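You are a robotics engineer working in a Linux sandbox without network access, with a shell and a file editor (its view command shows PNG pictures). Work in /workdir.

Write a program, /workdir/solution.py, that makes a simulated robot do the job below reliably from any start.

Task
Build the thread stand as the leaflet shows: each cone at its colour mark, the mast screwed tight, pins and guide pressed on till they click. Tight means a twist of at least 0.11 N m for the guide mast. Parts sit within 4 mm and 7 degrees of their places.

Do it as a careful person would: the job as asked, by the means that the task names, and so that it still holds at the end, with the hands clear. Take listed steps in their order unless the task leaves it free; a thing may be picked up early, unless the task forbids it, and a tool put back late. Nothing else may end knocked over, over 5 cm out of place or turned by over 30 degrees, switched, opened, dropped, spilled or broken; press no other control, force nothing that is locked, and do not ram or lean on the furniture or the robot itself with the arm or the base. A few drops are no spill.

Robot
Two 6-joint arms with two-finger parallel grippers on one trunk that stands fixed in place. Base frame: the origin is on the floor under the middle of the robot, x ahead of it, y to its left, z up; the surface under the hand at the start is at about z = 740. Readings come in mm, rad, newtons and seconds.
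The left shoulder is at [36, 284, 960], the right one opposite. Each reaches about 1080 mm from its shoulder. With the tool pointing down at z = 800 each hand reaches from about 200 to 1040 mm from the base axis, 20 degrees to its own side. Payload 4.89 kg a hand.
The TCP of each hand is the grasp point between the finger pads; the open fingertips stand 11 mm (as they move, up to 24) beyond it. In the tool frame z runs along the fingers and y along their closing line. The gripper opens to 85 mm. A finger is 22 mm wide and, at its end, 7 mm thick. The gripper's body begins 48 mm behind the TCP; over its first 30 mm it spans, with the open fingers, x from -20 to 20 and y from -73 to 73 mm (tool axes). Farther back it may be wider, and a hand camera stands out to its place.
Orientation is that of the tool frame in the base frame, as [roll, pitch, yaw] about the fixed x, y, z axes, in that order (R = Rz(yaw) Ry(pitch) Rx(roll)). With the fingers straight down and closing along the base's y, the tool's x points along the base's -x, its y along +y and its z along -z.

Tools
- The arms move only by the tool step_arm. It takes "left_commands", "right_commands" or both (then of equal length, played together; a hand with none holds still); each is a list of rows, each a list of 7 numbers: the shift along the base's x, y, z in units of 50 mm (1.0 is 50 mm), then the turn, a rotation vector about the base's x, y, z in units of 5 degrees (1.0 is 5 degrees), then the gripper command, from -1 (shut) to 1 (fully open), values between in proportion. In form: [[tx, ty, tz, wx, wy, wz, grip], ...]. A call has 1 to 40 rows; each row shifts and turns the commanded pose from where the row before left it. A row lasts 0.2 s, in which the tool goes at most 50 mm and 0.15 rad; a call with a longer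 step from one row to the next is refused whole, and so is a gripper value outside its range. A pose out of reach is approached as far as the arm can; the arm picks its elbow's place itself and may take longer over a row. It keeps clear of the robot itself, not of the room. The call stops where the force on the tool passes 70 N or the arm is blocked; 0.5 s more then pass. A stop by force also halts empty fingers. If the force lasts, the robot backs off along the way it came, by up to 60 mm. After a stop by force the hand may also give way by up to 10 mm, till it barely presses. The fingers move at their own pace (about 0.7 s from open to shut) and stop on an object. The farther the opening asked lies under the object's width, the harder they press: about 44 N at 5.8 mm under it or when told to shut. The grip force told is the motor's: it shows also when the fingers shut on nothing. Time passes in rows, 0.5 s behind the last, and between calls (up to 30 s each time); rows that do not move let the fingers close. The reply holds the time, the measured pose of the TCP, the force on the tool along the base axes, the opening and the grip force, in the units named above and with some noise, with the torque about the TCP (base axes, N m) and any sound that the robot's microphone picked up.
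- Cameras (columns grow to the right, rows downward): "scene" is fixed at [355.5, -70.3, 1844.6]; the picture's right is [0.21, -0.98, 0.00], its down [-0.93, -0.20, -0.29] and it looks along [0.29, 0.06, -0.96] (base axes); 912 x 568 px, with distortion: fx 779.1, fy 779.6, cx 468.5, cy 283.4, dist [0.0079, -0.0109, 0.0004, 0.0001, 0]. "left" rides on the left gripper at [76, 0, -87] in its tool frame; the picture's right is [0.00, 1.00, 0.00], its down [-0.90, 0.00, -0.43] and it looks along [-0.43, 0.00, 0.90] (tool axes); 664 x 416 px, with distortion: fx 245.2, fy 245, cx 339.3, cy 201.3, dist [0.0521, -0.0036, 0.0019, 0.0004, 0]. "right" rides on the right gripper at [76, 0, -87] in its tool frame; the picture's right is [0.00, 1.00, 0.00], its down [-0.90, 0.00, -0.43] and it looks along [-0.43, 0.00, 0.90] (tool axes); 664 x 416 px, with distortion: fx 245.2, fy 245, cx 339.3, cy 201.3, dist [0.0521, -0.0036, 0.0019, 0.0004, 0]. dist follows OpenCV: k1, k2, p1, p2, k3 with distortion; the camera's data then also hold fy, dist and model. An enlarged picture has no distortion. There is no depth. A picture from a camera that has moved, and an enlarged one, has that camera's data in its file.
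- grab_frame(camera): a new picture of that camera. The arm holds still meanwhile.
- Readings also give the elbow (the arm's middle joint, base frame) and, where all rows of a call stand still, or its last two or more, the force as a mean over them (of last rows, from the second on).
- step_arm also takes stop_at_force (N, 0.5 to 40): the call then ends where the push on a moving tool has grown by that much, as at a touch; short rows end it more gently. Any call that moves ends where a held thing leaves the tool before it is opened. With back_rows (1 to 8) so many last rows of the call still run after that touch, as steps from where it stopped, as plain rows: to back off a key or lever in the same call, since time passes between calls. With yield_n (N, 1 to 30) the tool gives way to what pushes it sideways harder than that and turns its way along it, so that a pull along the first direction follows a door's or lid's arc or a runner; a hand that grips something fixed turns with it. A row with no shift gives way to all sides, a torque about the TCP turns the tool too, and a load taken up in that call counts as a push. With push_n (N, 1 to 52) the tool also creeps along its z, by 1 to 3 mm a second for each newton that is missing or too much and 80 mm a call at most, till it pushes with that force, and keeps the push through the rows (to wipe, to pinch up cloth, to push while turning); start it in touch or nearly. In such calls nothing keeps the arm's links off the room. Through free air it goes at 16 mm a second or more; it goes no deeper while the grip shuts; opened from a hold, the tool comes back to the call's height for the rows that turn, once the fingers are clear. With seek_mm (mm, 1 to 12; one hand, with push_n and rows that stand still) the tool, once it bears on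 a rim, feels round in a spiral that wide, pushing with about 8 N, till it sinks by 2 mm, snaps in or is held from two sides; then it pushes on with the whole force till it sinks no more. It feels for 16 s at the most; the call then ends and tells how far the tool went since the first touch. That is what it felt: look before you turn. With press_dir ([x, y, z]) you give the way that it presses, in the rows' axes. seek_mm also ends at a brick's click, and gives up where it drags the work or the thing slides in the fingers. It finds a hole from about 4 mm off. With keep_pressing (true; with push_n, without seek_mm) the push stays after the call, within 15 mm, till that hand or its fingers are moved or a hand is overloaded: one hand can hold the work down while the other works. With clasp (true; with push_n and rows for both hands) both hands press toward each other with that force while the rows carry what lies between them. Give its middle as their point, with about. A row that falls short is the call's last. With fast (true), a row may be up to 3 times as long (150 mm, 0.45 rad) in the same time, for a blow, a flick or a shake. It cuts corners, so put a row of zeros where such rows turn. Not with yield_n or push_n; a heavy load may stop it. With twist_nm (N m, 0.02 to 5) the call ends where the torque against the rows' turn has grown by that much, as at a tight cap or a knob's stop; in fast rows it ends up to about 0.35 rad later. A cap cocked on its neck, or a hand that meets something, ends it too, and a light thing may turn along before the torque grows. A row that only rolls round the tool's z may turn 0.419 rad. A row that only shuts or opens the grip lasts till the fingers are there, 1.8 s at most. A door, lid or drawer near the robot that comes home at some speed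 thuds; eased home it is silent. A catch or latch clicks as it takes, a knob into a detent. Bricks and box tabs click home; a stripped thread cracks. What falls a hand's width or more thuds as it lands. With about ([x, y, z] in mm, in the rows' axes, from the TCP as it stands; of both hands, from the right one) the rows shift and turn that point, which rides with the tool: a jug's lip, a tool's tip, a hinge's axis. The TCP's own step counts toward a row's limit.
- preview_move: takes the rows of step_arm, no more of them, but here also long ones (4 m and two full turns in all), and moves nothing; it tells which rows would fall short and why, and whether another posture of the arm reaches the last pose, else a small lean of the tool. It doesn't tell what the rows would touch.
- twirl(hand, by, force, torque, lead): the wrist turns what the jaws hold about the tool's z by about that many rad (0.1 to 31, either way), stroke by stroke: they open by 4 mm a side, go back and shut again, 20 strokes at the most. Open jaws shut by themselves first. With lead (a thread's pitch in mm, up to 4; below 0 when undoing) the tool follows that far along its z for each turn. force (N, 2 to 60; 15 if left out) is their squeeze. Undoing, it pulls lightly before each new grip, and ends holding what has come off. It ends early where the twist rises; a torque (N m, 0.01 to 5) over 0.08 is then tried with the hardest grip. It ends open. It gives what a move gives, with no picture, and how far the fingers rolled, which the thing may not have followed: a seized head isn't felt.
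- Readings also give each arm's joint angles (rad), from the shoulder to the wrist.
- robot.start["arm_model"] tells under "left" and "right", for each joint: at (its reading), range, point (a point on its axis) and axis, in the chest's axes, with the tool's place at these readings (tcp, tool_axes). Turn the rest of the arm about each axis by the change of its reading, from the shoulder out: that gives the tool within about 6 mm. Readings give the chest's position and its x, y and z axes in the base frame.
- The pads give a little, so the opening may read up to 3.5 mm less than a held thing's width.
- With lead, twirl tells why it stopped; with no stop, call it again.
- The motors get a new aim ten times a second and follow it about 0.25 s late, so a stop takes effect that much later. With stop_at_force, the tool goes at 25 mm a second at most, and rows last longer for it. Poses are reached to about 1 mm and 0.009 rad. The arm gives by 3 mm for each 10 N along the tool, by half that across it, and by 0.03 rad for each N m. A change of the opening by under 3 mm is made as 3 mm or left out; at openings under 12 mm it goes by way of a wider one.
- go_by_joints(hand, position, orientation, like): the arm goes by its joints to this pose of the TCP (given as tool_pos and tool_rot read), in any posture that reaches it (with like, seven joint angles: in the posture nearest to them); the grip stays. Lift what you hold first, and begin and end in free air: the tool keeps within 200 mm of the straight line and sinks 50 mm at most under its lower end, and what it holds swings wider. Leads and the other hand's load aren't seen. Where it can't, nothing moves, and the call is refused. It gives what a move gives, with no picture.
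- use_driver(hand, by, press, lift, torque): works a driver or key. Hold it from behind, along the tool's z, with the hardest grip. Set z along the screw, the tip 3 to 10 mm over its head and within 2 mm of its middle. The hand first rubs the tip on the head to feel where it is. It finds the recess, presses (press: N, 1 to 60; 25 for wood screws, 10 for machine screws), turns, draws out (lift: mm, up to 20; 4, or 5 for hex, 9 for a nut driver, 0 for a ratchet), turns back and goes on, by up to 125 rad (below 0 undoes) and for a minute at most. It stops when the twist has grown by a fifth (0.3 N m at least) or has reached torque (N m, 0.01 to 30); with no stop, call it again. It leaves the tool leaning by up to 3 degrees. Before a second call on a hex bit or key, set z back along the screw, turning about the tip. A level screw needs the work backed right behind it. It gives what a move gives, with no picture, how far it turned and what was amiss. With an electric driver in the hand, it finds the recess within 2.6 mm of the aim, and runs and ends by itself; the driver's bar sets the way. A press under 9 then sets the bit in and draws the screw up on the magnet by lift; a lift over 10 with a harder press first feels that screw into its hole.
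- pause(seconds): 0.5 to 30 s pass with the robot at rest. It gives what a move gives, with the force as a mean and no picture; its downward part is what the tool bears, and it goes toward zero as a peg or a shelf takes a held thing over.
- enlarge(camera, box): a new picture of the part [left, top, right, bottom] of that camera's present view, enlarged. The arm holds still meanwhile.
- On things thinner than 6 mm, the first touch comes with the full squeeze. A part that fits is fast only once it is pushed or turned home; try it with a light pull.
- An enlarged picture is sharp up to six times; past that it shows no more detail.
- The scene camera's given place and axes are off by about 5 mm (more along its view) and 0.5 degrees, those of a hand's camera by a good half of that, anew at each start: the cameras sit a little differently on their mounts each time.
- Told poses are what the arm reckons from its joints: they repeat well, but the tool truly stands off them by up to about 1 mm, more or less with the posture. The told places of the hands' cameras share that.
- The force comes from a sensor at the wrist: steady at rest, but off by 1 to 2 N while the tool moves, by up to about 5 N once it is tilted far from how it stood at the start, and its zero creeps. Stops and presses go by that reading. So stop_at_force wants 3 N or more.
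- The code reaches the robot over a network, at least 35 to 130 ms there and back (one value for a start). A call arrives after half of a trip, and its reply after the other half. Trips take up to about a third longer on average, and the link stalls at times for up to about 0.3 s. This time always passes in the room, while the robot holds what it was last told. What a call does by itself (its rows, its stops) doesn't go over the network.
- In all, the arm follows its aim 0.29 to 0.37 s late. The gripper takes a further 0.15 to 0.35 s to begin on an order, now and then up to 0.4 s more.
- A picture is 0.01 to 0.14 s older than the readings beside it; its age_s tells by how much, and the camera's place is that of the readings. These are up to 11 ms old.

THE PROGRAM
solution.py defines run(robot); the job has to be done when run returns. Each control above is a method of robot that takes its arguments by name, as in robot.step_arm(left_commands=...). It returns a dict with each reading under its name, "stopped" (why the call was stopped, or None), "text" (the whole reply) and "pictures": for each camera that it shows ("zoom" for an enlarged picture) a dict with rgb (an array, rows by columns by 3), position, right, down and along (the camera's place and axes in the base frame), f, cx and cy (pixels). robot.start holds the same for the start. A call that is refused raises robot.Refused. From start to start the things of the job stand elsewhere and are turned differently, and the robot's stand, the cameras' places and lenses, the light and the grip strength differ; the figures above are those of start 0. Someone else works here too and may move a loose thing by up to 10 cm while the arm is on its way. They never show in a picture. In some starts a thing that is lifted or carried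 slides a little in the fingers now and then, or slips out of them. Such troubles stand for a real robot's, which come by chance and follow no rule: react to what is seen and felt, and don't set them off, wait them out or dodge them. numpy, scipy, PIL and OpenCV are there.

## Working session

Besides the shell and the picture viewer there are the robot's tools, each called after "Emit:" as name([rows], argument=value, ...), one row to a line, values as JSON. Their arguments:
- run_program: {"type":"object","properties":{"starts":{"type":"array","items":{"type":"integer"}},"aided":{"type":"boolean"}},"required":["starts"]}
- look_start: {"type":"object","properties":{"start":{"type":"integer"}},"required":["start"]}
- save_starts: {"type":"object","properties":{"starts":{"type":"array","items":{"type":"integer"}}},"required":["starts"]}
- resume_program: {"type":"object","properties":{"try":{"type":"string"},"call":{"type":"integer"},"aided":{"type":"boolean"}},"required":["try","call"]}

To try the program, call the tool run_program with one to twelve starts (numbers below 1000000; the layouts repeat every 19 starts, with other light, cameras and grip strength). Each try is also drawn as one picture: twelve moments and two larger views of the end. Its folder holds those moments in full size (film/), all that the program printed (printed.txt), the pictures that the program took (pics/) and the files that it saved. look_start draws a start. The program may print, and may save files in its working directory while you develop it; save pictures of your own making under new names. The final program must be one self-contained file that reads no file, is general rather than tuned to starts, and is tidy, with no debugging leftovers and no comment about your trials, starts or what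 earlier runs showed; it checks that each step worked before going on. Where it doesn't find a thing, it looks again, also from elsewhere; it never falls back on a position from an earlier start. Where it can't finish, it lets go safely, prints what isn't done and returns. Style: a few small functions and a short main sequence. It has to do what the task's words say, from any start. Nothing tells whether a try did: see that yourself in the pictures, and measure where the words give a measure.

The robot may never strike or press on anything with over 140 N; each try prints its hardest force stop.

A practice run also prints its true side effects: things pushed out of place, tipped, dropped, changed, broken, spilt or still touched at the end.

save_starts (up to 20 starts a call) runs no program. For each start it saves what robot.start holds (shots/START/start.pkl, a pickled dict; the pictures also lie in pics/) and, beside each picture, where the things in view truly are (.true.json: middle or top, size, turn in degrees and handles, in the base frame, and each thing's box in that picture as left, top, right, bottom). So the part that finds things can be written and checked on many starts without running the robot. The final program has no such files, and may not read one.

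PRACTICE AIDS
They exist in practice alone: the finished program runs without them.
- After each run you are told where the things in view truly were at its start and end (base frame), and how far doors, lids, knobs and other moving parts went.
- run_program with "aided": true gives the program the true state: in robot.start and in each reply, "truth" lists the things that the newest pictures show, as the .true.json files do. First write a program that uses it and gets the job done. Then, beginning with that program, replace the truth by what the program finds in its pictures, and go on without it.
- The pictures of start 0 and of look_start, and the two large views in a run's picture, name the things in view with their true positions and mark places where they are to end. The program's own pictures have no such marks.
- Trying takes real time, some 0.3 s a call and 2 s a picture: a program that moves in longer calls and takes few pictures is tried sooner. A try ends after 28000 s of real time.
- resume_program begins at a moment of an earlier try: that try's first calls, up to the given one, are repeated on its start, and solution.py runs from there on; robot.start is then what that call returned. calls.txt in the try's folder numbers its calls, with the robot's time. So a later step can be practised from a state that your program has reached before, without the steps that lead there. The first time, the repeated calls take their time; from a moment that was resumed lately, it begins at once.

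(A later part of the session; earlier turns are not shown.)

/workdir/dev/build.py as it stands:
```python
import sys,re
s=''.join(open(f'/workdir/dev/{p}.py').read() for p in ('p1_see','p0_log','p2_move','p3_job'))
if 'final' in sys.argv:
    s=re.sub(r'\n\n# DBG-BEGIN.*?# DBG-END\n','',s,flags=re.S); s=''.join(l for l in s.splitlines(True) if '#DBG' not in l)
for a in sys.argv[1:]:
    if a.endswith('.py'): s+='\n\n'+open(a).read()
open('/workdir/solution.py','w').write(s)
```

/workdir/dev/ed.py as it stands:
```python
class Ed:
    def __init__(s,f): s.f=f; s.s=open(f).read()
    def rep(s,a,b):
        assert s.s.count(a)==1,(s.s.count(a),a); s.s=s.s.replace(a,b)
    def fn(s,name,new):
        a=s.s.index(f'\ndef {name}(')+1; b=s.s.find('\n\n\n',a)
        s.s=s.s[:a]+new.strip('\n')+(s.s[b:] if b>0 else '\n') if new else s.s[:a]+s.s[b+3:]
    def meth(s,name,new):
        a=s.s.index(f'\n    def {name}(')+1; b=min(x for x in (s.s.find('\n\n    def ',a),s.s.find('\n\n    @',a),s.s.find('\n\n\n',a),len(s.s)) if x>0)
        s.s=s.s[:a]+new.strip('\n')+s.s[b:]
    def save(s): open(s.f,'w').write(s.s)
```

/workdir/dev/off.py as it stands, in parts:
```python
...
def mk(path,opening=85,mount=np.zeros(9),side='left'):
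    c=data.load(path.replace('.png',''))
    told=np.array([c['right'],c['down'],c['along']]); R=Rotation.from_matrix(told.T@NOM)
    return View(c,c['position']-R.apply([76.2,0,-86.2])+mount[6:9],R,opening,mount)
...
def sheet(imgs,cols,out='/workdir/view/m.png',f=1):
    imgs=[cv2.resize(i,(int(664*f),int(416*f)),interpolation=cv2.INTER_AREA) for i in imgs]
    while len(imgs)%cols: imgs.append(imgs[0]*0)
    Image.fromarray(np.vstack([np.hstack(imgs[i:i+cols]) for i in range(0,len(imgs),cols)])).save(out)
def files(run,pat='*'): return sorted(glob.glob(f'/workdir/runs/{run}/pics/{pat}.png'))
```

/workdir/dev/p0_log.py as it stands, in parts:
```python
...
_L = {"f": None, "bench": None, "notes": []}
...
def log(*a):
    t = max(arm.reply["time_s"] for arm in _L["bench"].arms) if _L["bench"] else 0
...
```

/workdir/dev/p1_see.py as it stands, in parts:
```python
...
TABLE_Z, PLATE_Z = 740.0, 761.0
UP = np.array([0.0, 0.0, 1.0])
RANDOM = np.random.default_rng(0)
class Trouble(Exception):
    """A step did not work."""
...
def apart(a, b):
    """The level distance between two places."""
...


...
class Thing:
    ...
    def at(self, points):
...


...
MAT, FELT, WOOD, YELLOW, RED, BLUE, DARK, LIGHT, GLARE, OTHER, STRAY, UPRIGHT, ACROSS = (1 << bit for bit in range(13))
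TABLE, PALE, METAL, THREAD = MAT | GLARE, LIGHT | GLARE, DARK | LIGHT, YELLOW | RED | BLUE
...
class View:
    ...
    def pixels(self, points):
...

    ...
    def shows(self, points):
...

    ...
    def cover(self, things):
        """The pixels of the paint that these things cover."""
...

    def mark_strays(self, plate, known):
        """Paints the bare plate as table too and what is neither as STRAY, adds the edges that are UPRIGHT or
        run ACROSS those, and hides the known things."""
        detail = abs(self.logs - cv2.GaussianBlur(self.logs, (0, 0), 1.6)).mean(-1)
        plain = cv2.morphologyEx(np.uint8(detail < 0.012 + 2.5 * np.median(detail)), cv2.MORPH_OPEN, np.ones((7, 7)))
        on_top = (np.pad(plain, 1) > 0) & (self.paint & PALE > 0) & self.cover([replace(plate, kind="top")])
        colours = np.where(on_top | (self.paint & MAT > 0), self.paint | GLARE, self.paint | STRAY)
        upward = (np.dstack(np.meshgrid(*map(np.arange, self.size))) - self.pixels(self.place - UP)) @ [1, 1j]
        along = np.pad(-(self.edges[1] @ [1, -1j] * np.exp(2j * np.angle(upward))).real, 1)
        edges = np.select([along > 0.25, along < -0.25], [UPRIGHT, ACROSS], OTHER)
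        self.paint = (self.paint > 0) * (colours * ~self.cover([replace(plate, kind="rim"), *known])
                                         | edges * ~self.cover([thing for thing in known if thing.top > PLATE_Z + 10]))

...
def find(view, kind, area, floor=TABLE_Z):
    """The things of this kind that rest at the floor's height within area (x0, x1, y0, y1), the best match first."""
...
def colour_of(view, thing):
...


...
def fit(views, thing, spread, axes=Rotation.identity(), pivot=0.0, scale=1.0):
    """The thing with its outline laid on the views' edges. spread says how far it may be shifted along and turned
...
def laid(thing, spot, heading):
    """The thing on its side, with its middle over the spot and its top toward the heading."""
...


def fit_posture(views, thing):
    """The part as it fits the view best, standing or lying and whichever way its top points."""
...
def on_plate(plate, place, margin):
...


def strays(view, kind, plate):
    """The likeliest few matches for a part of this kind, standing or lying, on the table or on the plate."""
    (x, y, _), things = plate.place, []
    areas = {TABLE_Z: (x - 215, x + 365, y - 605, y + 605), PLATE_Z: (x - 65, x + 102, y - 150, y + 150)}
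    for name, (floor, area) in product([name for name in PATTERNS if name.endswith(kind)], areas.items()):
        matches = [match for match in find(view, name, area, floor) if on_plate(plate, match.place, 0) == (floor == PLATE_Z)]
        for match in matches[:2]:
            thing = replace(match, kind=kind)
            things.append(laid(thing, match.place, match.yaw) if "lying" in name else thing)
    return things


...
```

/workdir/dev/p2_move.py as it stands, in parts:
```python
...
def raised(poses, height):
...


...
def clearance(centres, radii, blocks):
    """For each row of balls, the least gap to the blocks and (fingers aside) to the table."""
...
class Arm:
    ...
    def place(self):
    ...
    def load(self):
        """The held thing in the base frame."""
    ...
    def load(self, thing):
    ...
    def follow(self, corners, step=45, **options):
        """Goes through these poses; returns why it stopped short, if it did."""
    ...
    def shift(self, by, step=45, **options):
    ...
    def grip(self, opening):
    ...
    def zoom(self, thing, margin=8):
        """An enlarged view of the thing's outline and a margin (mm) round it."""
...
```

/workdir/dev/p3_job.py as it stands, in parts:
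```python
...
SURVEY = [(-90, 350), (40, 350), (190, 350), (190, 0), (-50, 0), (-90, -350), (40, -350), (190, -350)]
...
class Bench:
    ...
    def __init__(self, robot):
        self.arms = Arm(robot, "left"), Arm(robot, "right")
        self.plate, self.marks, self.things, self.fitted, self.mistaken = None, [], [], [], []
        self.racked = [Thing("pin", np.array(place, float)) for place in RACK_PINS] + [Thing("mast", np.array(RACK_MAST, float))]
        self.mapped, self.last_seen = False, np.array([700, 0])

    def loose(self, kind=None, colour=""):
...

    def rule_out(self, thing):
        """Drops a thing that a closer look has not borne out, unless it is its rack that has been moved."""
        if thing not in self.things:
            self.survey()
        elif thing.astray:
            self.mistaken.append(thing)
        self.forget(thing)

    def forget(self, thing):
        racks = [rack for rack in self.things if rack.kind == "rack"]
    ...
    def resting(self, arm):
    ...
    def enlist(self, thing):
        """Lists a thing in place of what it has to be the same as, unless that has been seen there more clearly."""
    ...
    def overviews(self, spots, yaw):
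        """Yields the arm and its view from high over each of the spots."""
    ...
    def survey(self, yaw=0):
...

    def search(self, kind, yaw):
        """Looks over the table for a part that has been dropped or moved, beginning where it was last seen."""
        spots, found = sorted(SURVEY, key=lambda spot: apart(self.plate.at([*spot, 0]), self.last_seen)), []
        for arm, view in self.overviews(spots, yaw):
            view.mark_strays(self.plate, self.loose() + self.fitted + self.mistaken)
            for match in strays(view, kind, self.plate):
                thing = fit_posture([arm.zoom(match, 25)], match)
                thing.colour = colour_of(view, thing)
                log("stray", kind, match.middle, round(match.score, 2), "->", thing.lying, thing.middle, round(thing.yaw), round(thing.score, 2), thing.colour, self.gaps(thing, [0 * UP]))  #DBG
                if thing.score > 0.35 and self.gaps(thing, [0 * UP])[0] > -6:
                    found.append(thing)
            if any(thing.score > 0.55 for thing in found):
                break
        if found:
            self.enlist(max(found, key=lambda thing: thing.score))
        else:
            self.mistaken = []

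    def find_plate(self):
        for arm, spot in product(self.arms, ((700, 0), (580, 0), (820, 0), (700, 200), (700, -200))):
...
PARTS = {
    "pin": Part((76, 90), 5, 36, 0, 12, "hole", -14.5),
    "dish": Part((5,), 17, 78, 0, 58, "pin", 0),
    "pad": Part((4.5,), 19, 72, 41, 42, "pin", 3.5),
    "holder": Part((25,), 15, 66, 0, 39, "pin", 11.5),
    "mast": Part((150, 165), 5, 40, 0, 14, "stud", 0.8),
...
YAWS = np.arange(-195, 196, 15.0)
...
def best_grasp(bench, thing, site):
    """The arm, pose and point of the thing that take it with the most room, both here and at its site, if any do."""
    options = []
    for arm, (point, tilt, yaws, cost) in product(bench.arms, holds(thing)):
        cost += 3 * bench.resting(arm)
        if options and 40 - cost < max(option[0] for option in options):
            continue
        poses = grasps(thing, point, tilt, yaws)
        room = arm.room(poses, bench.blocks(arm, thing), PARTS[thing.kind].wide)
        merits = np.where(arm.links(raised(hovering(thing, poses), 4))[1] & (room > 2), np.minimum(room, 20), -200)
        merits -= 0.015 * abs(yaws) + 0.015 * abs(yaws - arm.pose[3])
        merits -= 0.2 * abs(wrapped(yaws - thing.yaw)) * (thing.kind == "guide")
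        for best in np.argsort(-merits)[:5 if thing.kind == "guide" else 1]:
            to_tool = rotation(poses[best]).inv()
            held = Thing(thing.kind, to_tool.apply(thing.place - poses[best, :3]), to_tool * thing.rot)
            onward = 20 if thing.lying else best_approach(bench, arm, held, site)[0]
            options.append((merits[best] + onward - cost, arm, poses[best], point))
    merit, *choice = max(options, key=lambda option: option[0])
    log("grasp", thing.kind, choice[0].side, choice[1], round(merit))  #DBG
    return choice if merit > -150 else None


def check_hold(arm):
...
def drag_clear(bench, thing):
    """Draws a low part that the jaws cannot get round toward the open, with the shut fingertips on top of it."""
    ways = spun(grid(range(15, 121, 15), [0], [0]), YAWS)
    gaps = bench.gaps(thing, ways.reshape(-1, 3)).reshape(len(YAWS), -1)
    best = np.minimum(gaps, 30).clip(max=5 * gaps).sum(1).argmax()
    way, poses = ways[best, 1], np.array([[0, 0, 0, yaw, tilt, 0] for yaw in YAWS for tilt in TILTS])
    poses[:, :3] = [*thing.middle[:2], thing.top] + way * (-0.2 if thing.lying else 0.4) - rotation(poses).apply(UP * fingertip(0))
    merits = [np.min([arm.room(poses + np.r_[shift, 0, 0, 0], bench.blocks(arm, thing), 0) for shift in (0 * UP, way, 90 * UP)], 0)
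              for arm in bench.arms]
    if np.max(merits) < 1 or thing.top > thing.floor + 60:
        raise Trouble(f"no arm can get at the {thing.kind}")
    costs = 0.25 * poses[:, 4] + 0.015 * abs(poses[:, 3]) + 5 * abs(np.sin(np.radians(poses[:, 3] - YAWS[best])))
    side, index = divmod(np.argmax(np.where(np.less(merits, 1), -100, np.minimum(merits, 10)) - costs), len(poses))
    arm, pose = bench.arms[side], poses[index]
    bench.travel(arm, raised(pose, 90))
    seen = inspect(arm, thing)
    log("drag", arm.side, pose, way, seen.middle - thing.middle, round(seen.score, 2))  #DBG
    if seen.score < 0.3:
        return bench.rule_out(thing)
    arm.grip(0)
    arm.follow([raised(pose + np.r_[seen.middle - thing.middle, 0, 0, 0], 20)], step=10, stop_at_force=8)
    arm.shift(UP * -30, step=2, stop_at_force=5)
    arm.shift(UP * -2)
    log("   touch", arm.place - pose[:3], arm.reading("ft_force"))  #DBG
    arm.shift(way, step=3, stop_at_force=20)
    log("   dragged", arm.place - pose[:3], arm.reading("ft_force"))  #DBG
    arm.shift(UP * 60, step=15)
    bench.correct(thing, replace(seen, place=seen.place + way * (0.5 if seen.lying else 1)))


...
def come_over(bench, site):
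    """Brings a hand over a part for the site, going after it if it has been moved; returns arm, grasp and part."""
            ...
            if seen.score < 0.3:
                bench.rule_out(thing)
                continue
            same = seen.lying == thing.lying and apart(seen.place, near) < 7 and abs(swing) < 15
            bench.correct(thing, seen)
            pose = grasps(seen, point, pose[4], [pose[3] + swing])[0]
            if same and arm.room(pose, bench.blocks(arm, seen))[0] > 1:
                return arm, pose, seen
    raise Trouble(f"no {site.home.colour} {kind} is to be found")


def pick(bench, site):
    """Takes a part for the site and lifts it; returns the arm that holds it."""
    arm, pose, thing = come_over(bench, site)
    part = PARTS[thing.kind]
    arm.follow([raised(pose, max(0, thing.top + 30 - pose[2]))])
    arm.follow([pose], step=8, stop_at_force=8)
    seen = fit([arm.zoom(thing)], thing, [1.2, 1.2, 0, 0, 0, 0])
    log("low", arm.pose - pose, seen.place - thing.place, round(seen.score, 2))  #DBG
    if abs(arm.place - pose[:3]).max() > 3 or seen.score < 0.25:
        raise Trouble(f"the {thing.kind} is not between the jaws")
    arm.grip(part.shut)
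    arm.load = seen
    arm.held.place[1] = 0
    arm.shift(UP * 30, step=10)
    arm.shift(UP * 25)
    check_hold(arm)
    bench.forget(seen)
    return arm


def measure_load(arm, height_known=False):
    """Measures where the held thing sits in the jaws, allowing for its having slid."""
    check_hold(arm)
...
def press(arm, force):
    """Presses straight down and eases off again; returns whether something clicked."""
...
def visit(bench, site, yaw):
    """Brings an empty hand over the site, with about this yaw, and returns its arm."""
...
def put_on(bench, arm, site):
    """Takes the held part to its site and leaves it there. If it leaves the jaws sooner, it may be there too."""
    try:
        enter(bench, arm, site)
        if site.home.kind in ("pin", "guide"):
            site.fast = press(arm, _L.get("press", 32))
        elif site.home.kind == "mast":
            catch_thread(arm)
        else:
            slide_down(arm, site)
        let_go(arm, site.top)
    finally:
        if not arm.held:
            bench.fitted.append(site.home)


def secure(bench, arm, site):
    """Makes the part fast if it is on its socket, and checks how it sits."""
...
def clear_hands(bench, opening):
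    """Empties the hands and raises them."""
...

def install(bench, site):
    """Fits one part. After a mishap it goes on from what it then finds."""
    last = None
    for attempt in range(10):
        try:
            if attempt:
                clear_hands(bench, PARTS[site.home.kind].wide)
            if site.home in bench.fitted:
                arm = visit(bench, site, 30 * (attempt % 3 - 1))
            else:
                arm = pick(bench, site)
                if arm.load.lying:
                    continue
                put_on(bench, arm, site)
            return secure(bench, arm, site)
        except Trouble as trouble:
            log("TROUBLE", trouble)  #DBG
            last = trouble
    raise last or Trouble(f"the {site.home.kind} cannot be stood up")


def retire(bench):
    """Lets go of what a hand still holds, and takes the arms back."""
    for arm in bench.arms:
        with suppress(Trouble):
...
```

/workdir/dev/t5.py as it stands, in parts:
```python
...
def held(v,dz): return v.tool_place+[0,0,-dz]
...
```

```bash
cd /workdir; f(){ echo "--- $1"; awk -v a=$2 -v b=$3 '$1>=a && $1<=b' runs/018_start$1/log.txt | grep -v -E "${4:-zzz}" | cut -c1-140 | head -${5:-30}; }; f 108 85 95.6 "postures|truth" 10;  f 110 87 120 "postures|truth|stray pin \[([^6]|6[0-4])" 8; grep -h "truth" runs/018_start113/log.txt | tail -1; grep -h "truth holder" runs/018_start109/log.txt | tail -1;  grep -h "truth mast" runs/018_start112/log.txt | tail -1; cat > /tmp/q.py <<'E'
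import sys; sys.path.insert(0,'/workdir/dev'); sys.argv=sys.argv[:1]
from fits import *
ims=[]
for s,p in ((108,[749,140,753]),(109,[733,-37,779]),(110,[661,227,752]),(112,[837,-10,760]),(113,[726,-28,772]),(114,None)):
    run=f'018_start{s}'; fs=[f for f in files(run,'*') if 'scene' not in f]; best=None
    if p is None: p=[600,-85,750]; fs=[f for f in fs if 500<int(f.split('/')[-1].split('_')[0])<560]
    else: fs=fs[int(len(fs)*.5):]
    for f in fs[::max(1,len(fs)//100)]:
        v=mk(f); q=v.pixels(np.array(p,float)); sc=v.focal[0]/np.linalg.norm(v.place-p)
        if (abs(q-v.size/2)<v.size*.3).all() and v.shows(np.array([p],float)).all() and sc<3.2 and (best is None or sc>best[0]): best=sc,v
    ims.append(best[1].picture['rgb'])
sheet(ims,3,f=.75)
E
python3 /tmp/q.py
```

```text
--- 108
  89.8 stray pin [1061.5 363.5 792.5] 0.88 -> False [1073.0 371.6 792.5] 0 0.15 [-4.8]
  89.8 stray pin [815.5 243.5 792.5] 0.81 -> False [817.2 235.1 792.5] 0 0.23 [-14.3]
  92.2 stray pin [632.1 -49.8 792.5] 0.88 -> False [635.8 -49.4 792.5] 0 0.26 [7.9]
  92.2 stray pin [631.5 -111.5 792.5] 0.81 -> False [635.8 -122.6 792.5] 0 0.25 [7.9]
  95.6 stray pin [635.5 -241.0 792.5] 0.81 -> False [638.9 -239.5 792.5] 0 0.15 [4.8]
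  95.6 stray pin [636.5 -37.5 792.5] 0.75 -> False [638.9 -37.1 792.5] 0 0.17 [4.8]
  95.6 stray pin [1009.0  -8.5 746.0] 0.49 -> True [1028.9  -5.9 746.0] -169 0.54 [-4.8]
  95.6 stray pin [1061.5  3.5 746.0] 0.38 -> True [1066.2  1.1 746.0] -169 0.6 [-4.8]
  95.6 new pin [1117.7  11.3 746.0] 0.6
  95.6 grasp pin left [1053.4  -1.4 765.7 -168.8 -45.0  0.0] -185
--- 110
  99.2 stray pin [679.0 274.0 792.5] 0.94 -> False [677.3 273.3 792.5] 0 0.38 [83.4]
 113.6 stray pin [654.0 -83.0 767.0] 0.31 -> True [643.3 -67.6 767.0] -90 0.43 [168.0]
 119.8 new pin [643.1 -15.1 767.0] 0.43
 119.8 grasp pin right [643.3 -75.7 788.0 -89.8 16.0  0.0] 12
2193.6   truth dish [-6.7 -1.9 6.0] tilt 168 yaw -22.0
 400.2   truth holder [-2.8 -1.5 1.0] tilt 96 yaw 15.0
 476.2   truth mast [175.8 -32.3 -10.1] tilt 84 yaw 162.0Traceback (most recent call last):
  File "/tmp/q.py", line 11, in <module>
    ims.append(best[1].picture['rgb'])
               ~~~~^^^
TypeError: 'NoneType' object is not subscriptable
```

View /workdir/view/m.png

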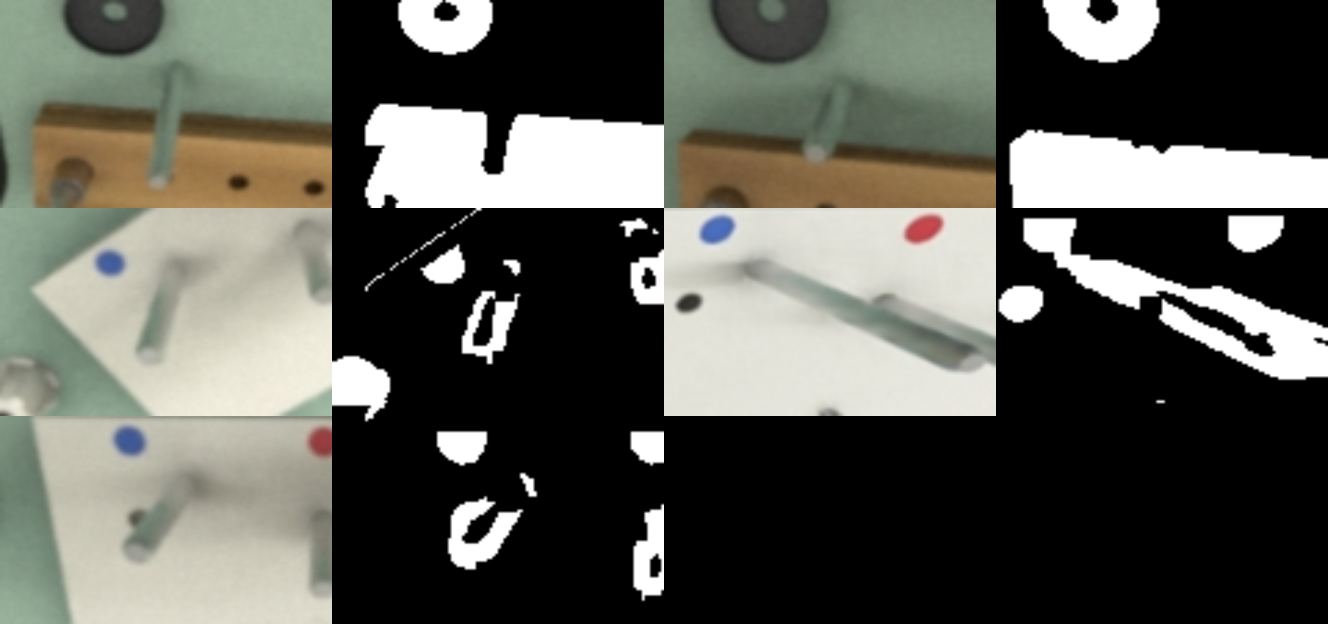

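```bash
cd /workdir; sed -i 's/    if p is None.*/    if p is None: continue/; s/else: fs=fs\[int(len(fs)\*.5):\]/fs=fs[int(len(fs)*.4):]/; s/v.size\*.3/v.size*.45/; s/ims.append(best\[1\].picture\[.rgb.\])/v=best[1]; q=v.pixels(np.array(p,float)); h=min(208,best[0]*75); ims.append(cv2.getRectSubPix(v.picture["rgb"],(int(h*3.2),int(h*2)),tuple(q)))/' /tmp/q.py; python3 /tmp/q.py; grep -n -E "DROPPED|truth guide" runs/018_start114/log.txt | tail -4
```

```text
267: 632.3   truth guide [31.3 5.6 -4.5] tilt 165 yaw -78.0
271: 643.8   truth guide [-28.8  0.1 -3.5] tilt 165 yaw 89.0
277: 650.9   truth guide [-30.0 -0.4 -4.1] tilt 168 yaw 90.0
291: 677.9   truth guide [-30.6 -1.2 -5.1] tilt 166 yaw 90.0Traceback (most recent call last):
  File "/tmp/q.py", line 11, in <module>
    v=best[1]; q=v.pixels(np.array(p,float)); h=min(208,best[0]*75); ims.append(cv2.getRectSubPix(v.picture["rgb"],(int(h*3.2),int(h*2)),tuple(q)))
      ~~~~^^^
TypeError: 'NoneType' object is not subscriptable
```

View /workdir/view/m.png

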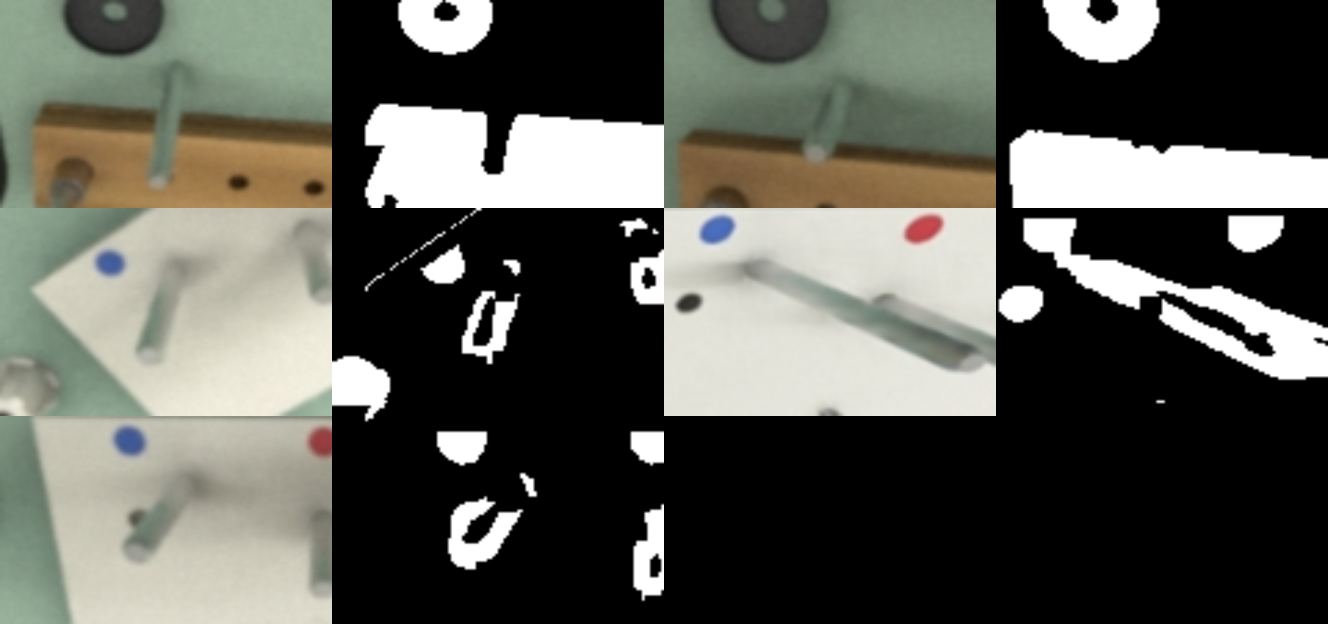

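```bash
cd /workdir; for s in 108 109 110 112 113 114; do echo $s $(ls runs/018_start$s/pics/*.png | wc -l) $(ls runs/018_start$s/pics/ | tail -1); done; sed -i 's/    v=best\[1\]; q/    print(s,best and best[0])\n    if not best: continue\n    v=best[1]; q/; s/fs=fs\[int(len(fs)\*.4):\]/fs=fs[26:]/; s/len(fs)\/\/100/len(fs)\/\/200/' /tmp/q.py; python3 /tmp/q.py
```

```text
108 36 085_zoom.png
109 130 297_zoom.png
110 169 309_zoom.png
112 155 383_zoom.png
113 663 998_left.png
114 218 980_zoom.png
108 0.6084588290815232
109 2.9096544846064507
110 0.6560318441757915
112 3.027741631835124
113 3.1811810258234985
```

View /workdir/view/m.png

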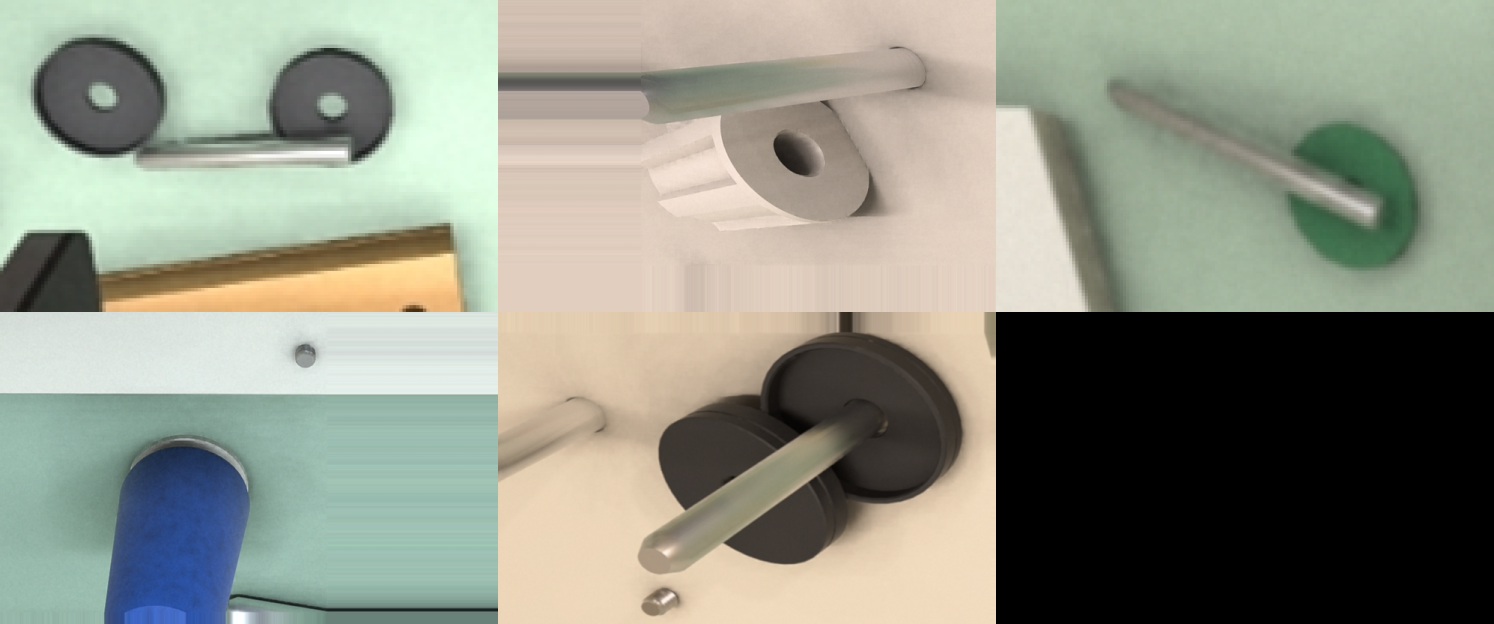

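```bash
cd /workdir; ls runs | sed 's/_.*//' | uniq -c | tr '\n' ' '; echo; for f in $(grep -l -E "left the tool" runs/0{0,10,11,12,13,14,15}*/log.txt 2>/dev/null); do echo "--- $f"; grep -E -B4 -m1 "left the tool" $f | grep -v truth | cut -c1-230; done; grep -c FAR runs/01[45]*/log.txt | grep -v ":0" | tr '\n' ' '
```

```text
      1 002       1 003       1 004       1 005      12 006       1 007       3 008       3 009       1 010       1 011       1 012       3 013       6 014      12 015       6 016       8 017       8 018 
--- runs/014_start0/log.txt
 275.2 seen [727.5 306.7 740.0] [0.3 8.1 0.0] [0.0 0.0 0.0] 0.62
 278.0 low [0.1 0.7 -0.4 0.4 -0.3 -0.1] [-0.2 -0.0 0.0] 0.51
 280.3   reply left None stopped in row 1 (left hand): the held thing left the tool; the commanded pose is now the measured one [727.8 307.4 764.4  0.4  0.2  0.0] [-1.1 0.3 1.9] 42.9 4.1
--- runs/014_start2/log.txt
 295.9 seen [584.5 353.9 740.0] [-9.0 4.4 0.0] [0.0 0.0 0.0] 0.72
 299.1 low [-0.2 0.1 -0.5 -0.3 -0.2 -0.1] [0.3 0.2 0.0] 0.61
 301.5   reply left None stopped in row 1 (left hand): the held thing left the tool; the commanded pose is now the measured one [584.4 354.0 763.5 -0.2 -0.1 -0.4] [-0.2 -0.1 -0.1] 51.9 0.1
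--- runs/015_start10/log.txt
 238.6 seen [571.2 77.7 740.0] [-0.4 1.2 0.0] [0.0 0.0 0.0] 0.79
 241.5 low [0.2 -0.1 0.5 0.1 0.0 -0.2] [0.6 -0.1 0.0] 0.6
 244.0   reply left None stopped in row 1 (left hand): the held thing left the tool; the commanded pose is now the measured one [571.4 77.6 764.3 -14.9  0.0 -0.2] [0.1 0.3 0.3] 47.7 0.8
--- runs/015_start11/log.txt
 234.7 seen [686.5 165.9 740.0] [0.3 -1.5 0.0] [0.0 0.0 0.0] 0.81
 237.7 low [-0.2 -0.2 -0.8 -0.1 -0.0 -0.1] [-0.1 -0.1 0.0] 0.64
 240.4   reply left None stopped in row 1 (left hand): the held thing left the tool; the commanded pose is now the measured one [686.3 165.8 763.7 29.9 -0.0 -0.1] [0.3 0.9 0.0] 46.9 0.1
--- runs/015_start14/log.txt
 255.6 seen [674.0 314.4 740.0] [1.9 1.2 0.0] [0.0 0.0 0.0] 0.78
 258.4 low [-0.3 0.0 -0.2 -0.3 -0.3 -0.3] [-0.2 0.2 0.0] 0.61
 264.8   reply left thud stopped in row 8 (left hand): the held thing left the tool; the commanded pose is now the measured one [697.7 169.9 919.9 -0.2 -0.3  0.1] [0.6 0.4 0.1] 44.5 0.2
--- runs/015_start15/log.txt
  89.5 seen [793.0 322.3 746.0] [1.0 0.7 0.0] [0.0 0.0 0.0] 0.64
  93.8 low [0.2 0.5 -0.3 0.1 -0.1 0.5] [1.0 -0.4 0.0] 0.69
 101.0   reply left thud stopped in row 13 (left hand): the held thing left the tool; the commanded pose is now the measured one [712.3 13.3 950.8 -0.2  0.1  0.3] [0.3 0.2 0.5] 0.0 27.7
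--- runs/015_start16/log.txt
 234.4 seen [540.1 64.0 740.0] [3.3 -1.6 0.0] [0.0 0.0 0.0] 0.71
 237.3 low [0.5 0.3 0.6 0.0 -0.1 -0.0] [0.1 0.6 0.0] 0.52
 240.4   reply left None stopped in row 3 (left hand): the held thing left the tool; the commanded pose is now the measured one [540.2 64.2 794.6 -15.0 -0.1 -0.1] [-0.2 0.0 -0.6] 45.2 3.5
--- runs/015_start7/log.txt
 257.0 seen [481.7 82.2 740.0] [0.8 -0.8 0.0] [0.0 0.0 0.0] 0.68
 259.8 low [0.1 -0.7 0.6 0.2 -0.0 0.2] [0.6 0.1 0.0] 0.54
 262.0   reply left None stopped in row 1 (left hand): the held thing left the tool; the commanded pose is now the measured one [481.4 82.2 764.6  0.2 -0.0  0.1] [0.8 -0.4 -0.2] 44.4 1.4
--- runs/015_start8/log.txt
 279.6 seen [635.7 420.5 740.0] [4.7 -0.5 0.0] [0.0 0.0 0.0] 0.71
 282.3 low [0.2 0.4 -0.3 -0.2 -0.0 0.0] [0.0 0.2 0.0] 0.54
 284.7   reply left None stopped in row 1 (left hand): the held thing left the tool; the commanded pose is now the measured one [636.0 420.7 763.7 -0.2 -0.0  0.0] [-0.2 0.9 -0.1] 45.2 4.3
--- runs/015_start9/log.txt
 271.4 seen [619.2 59.5 740.0] [-0.1 -2.3 0.0] [0.0 0.0 0.0] 0.75
 274.1 low [0.4 -0.3 0.6 0.2 -0.0 0.1] [0.3 0.2 0.0] 0.63
 277.0   reply left None stopped in row 3 (left hand): the held thing left the tool; the commanded pose is now the measured one [619.4 58.9 789.2  0.2  0.1  0.1] [-0.7 -0.1 -0.1] 44.5 1.9
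```

```bash
cd /workdir/dev; grep -l "left the tool" ../runs/01[78]*/log.txt; python3 - <<'E'
from ed import Ed
e=Ed('p1_see.py')
e.meth('mark_strays','''
    def mark_strays(self, plate, known, kind):
        """Paints the bare plate as table too and what is neither as STRAY, adds the edges that are UPRIGHT or run
        ACROSS those, and hides the known things but for flat ones that a part of this kind may lie on."""
        flat = [thing for thing in known if thing.kind in ("dish", "pad") and thing.kind != kind]
        detail = abs(self.logs - cv2.GaussianBlur(self.logs, (0, 0), 1.6)).mean(-1)
        plain = cv2.morphologyEx(np.uint8(detail < 0.012 + 2.5 * np.median(detail)), cv2.MORPH_OPEN, np.ones((7, 7)))
        on_top = (np.pad(plain, 1) > 0) & (self.paint & PALE > 0) & self.cover([replace(plate, kind="top")])
        colours = self.paint | np.where(on_top | (self.paint & MAT > 0), GLARE, STRAY) | GLARE * self.cover(flat)
        colours *= ~self.cover([replace(plate, kind="rim"), *(thing for thing in known if thing not in flat)])
        upward = (np.dstack(np.meshgrid(*map(np.arange, self.size))) - self.pixels(self.place - UP)) @ [1, 1j]
        along = np.pad(-(self.edges[1] @ [1, -1j] * np.exp(2j * np.angle(upward))).real, 1)
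        edges = np.select([along > 0.25, along < -0.25], [UPRIGHT, ACROSS], OTHER)
        edges *= ~self.cover([thing for thing in known if thing.top > PLATE_Z + 10])
        self.paint = (self.paint > 0) * (colours | edges)
''')
e.save()
E
cat > t27.py <<'E'
import sys; sys.path.insert(0,'/workdir/dev'); sys.argv=sys.argv[:1]
from fits import *
import re,json
def known_of(run,t):
    L=open(f'/workdir/runs/{run}/log.txt').read()
    s=re.findall(r'survey .*',L)[-1]; K={'d':'dish','p':'pad','h':'holder','c':'cone'}
    return [Thing(K[k[0]],np.array([int(x),int(y),740.])) for k,x,y in re.findall(r"\('(\w+)', (-?\d+), (-?\d+)\)",s) if k[0] in K]
for s,p,kind in ((108,[749,140,753],'pin'),(110,[661,227,752],'pin')):
    run=f'018_start{s}'; P=Thing('plate',np.array([*data.MID[s%19],740.])); known=known_of(run,0)
    for f in [f for f in files(run,'*') if 'zoom' not in f and 'scene' not in f][22:40]:
        v=mk(f)
        if v.place[2]>1080 and v.shows(np.array([p],float)).all():
            v.mark_strays(P,known,kind); S=[t for t in strays(v,kind,P) if t.lying]
            print(f[-14:],v.place.round(),[(np.int32(t.middle-p).tolist(),round(float(t.score),2)) for t in S])
E
OMP_NUM_THREADS=1 python3 t27.py
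```

```text
s/081_left.png [ 593. -138. 1098.] [([2, 0, -7], 1.0), ([-194, -616, -7], 0.94)]
s/082_left.png [ 687.  364. 1099.] [([2, 6, -6], 0.89), ([149, 129, -6], 0.69)]
```

```bash
cd /workdir/dev; python3 - <<'E'
from ed import Ed
e=Ed('p3_job.py')
e.meth('search','''
    def search(self, kind, yaw):
        """Looks over the table for a part that has been dropped or moved, beginning where it was last seen."""
        spots, found = sorted(SURVEY, key=lambda spot: apart(self.plate.at([*spot, 0]), self.last_seen)), []
        for arm, view in self.overviews(spots, yaw):
            view.mark_strays(self.plate, self.loose() + self.fitted + self.mistaken, kind)
            for match in strays(view, kind, self.plate):
                thing = fit_posture([arm.zoom(match, 25)], match)
                thing.colour = colour_of(view, thing)
                log("stray", kind, match.middle, round(match.score, 2), "->", thing.lying, thing.middle, round(thing.yaw), round(thing.score, 2), thing.colour, self.gaps(thing, [0 * UP], 30))  #DBG
                if thing.score > 0.35 and rests_right(self.plate, thing) and self.gaps(thing, [0 * UP], 30)[0] > 0.3 * thing.radius:
                    found.append(thing)
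            if any(thing.score > 0.55 for thing in found):
                break
        if found:
            self.enlist(max(found, key=lambda thing: thing.score))
        else:
            self.mistaken = []
''')
e.meth('gaps','''
    def gaps(self, thing, shifts, height):
        """How far the thing's axis, moved by each of the shifts, stays from all else that is over this height."""
        others = [self.plate, *self.fitted, *(other for other in self.things if other is not thing)]
        boxes = [box for other in others for box in other.boxes if box[6] > thing.floor + height]
        axis = thing.at(np.outer(np.linspace(thing.radius, thing.length - thing.radius, 9), UP)) * [1, 1, 0]
        return clearance(axis + np.array(shifts)[:, None] + UP * thing.floor, 0, boxes)
''')
e.rep("gaps = bench.gaps(thing, ways.reshape(-1, 3)).reshape(len(YAWS), -1)","gaps = bench.gaps(thing, ways.reshape(-1, 3), 12).reshape(len(YAWS), -1) - 0.8 * thing.radius")
e.meth('rule_out','''
    def rule_out(self, thing):
        """Drops a thing that a closer look has not borne out, unless it is its rack that has been moved."""
        if thing.astray:
            self.mistaken.append(thing)
        elif thing not in self.things:
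            self.survey()
        self.forget(thing)
''')
e.rep("self.mapped, self.last_seen = False, np.array([700, 0])","self.mapped, self.last_seen, self.setbacks = False, np.array([700, 0]), 0")
e.rep("        cost += 3 * bench.resting(arm)\n","        cost += 3 * bench.resting(arm) + RANDOM.uniform(0, 3 * bench.setbacks)\n")
e.fn('pick','''
def pick(bench, site):
    """Takes a part for the site and lifts it; returns the arm that holds it."""
    arm, pose, thing = come_over(bench, site)
    if thing.astray:
        bench.rule_out(thing)  # should it not come up, the search goes on elsewhere first
    arm.follow([raised(pose, max(0, thing.top + 30 - pose[2]))])
    arm.follow([pose], step=8, stop_at_force=8)
    seen = fit([arm.zoom(thing)], thing, [1.2, 1.2, 0, 0, 0, 0])
    log("low", arm.pose - pose, seen.place - thing.place, round(seen.score, 2))  #DBG
    if abs(arm.place - pose[:3]).max() > 3 or seen.score < 0.25 and not thing.astray:
        raise Trouble(f"the {thing.kind} is not between the jaws")
    arm.grip(PARTS[thing.kind].shut)
    arm.load = seen
    arm.held.place[1] = 0
    arm.shift(UP * 30, step=10)
    arm.shift(UP * 25)
    check_hold(arm)
    bench.forget(seen)
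    bench.mistaken = []
    return arm
''')
e.fn('install','''
def install(bench, site):
    """Fits one part. After a mishap it goes on from what it then finds, unless the same one keeps coming."""
    troubles = []
    for attempt in range(14):
        bench.setbacks = len(troubles)
        try:
            if attempt:
                clear_hands(bench, PARTS[site.home.kind].wide)
            if site.home in bench.fitted:
                arm = visit(bench, site, 30 * (attempt % 3 - 1))
            else:
                arm = pick(bench, site)
                if arm.load.lying:
                    continue
                put_on(bench, arm, site)
            return secure(bench, arm, site)
        except Trouble as trouble:
            log("TROUBLE", trouble)  #DBG
            troubles.append(str(trouble))
            if troubles[-4:] == troubles[-1:] * 4:
                raise
    raise Trouble(f"the {site.home.kind} cannot be fitted")
''')
e.rep('''raise Trouble(f"no {site.home.colour} {kind} is to be found")''','''raise Trouble(f"the {site.home.colour or 'next'} {kind} is not to be found")''')
e.rep('press(arm, _L.get("press", 32))','press(arm, 32)')
e.save()
e=Ed('p1_see.py')
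e.rep('''def strays(view''','''def rests_right(plate, thing):
    return on_plate(plate, thing.middle, 0) == (thing.floor == PLATE_Z)


def strays(view''')
e.rep("if on_plate(plate, match.place, 0) == (floor == PLATE_Z)]","if rests_right(plate, match)]")
e.rep('''        matches = [match for match in find(view, name, area, floor) if rests_right(plate, match)]
        for match in matches[:2]:
            thing = replace(match, kind=kind)
            things.append(laid(thing, match.place, match.yaw) if "lying" in name else thing)
''','''        matches = [replace(match, kind=kind) for match in find(view, name, area, floor)]
        matches = [laid(match, match.place, match.yaw) if "lying" in name else match for match in matches]
        things += [match for match in matches if rests_right(plate, match)][:2]
''')
e.save()
E
python3 build.py; OMP_NUM_THREADS=1 python3 mock.py 0 12 | cut -c1-200;  OMP_NUM_THREADS=1 python3 t27.py
```

```text
0 sim 409 calls 230 cpu 3 ['4', '4'] pinL0:39 pinL0:38 pinL16:33 disL0:40 disL0:39 disL0:39 padL0:40 padL0:40 padL0:40 holR0:37 holR0:40 holR0:40 masR8:38 conR0:39 conR0:39 conR0:38 guiR0:40
    ['mast right [0.00 0.00 0.00] [0.00 0.00 0.00] 1.0']

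12 sim 421 calls 231 cpu 3 ['4', '4'] pinL0:39 pinL0:38 pinL24:33 disL0:39 disL0:39 disL0:39 padL0:40 padL0:40 padL0:40 holL0:40 holR24:31 holR8:34 masL8:35 conL32:31 conR16:32 conR8:37 guiR32:31
    ['mast left [0.00 0.00 0.00] [0.00 0.00 0.00] 1.0']
s/081_left.png [ 593. -138. 1098.] [([2, 0, -7], 1.0), ([-194, -616, -7], 0.94)]
s/082_left.png [ 687.  364. 1099.] [([2, 6, -6], 0.89), ([149, 129, -6], 0.69)]
```

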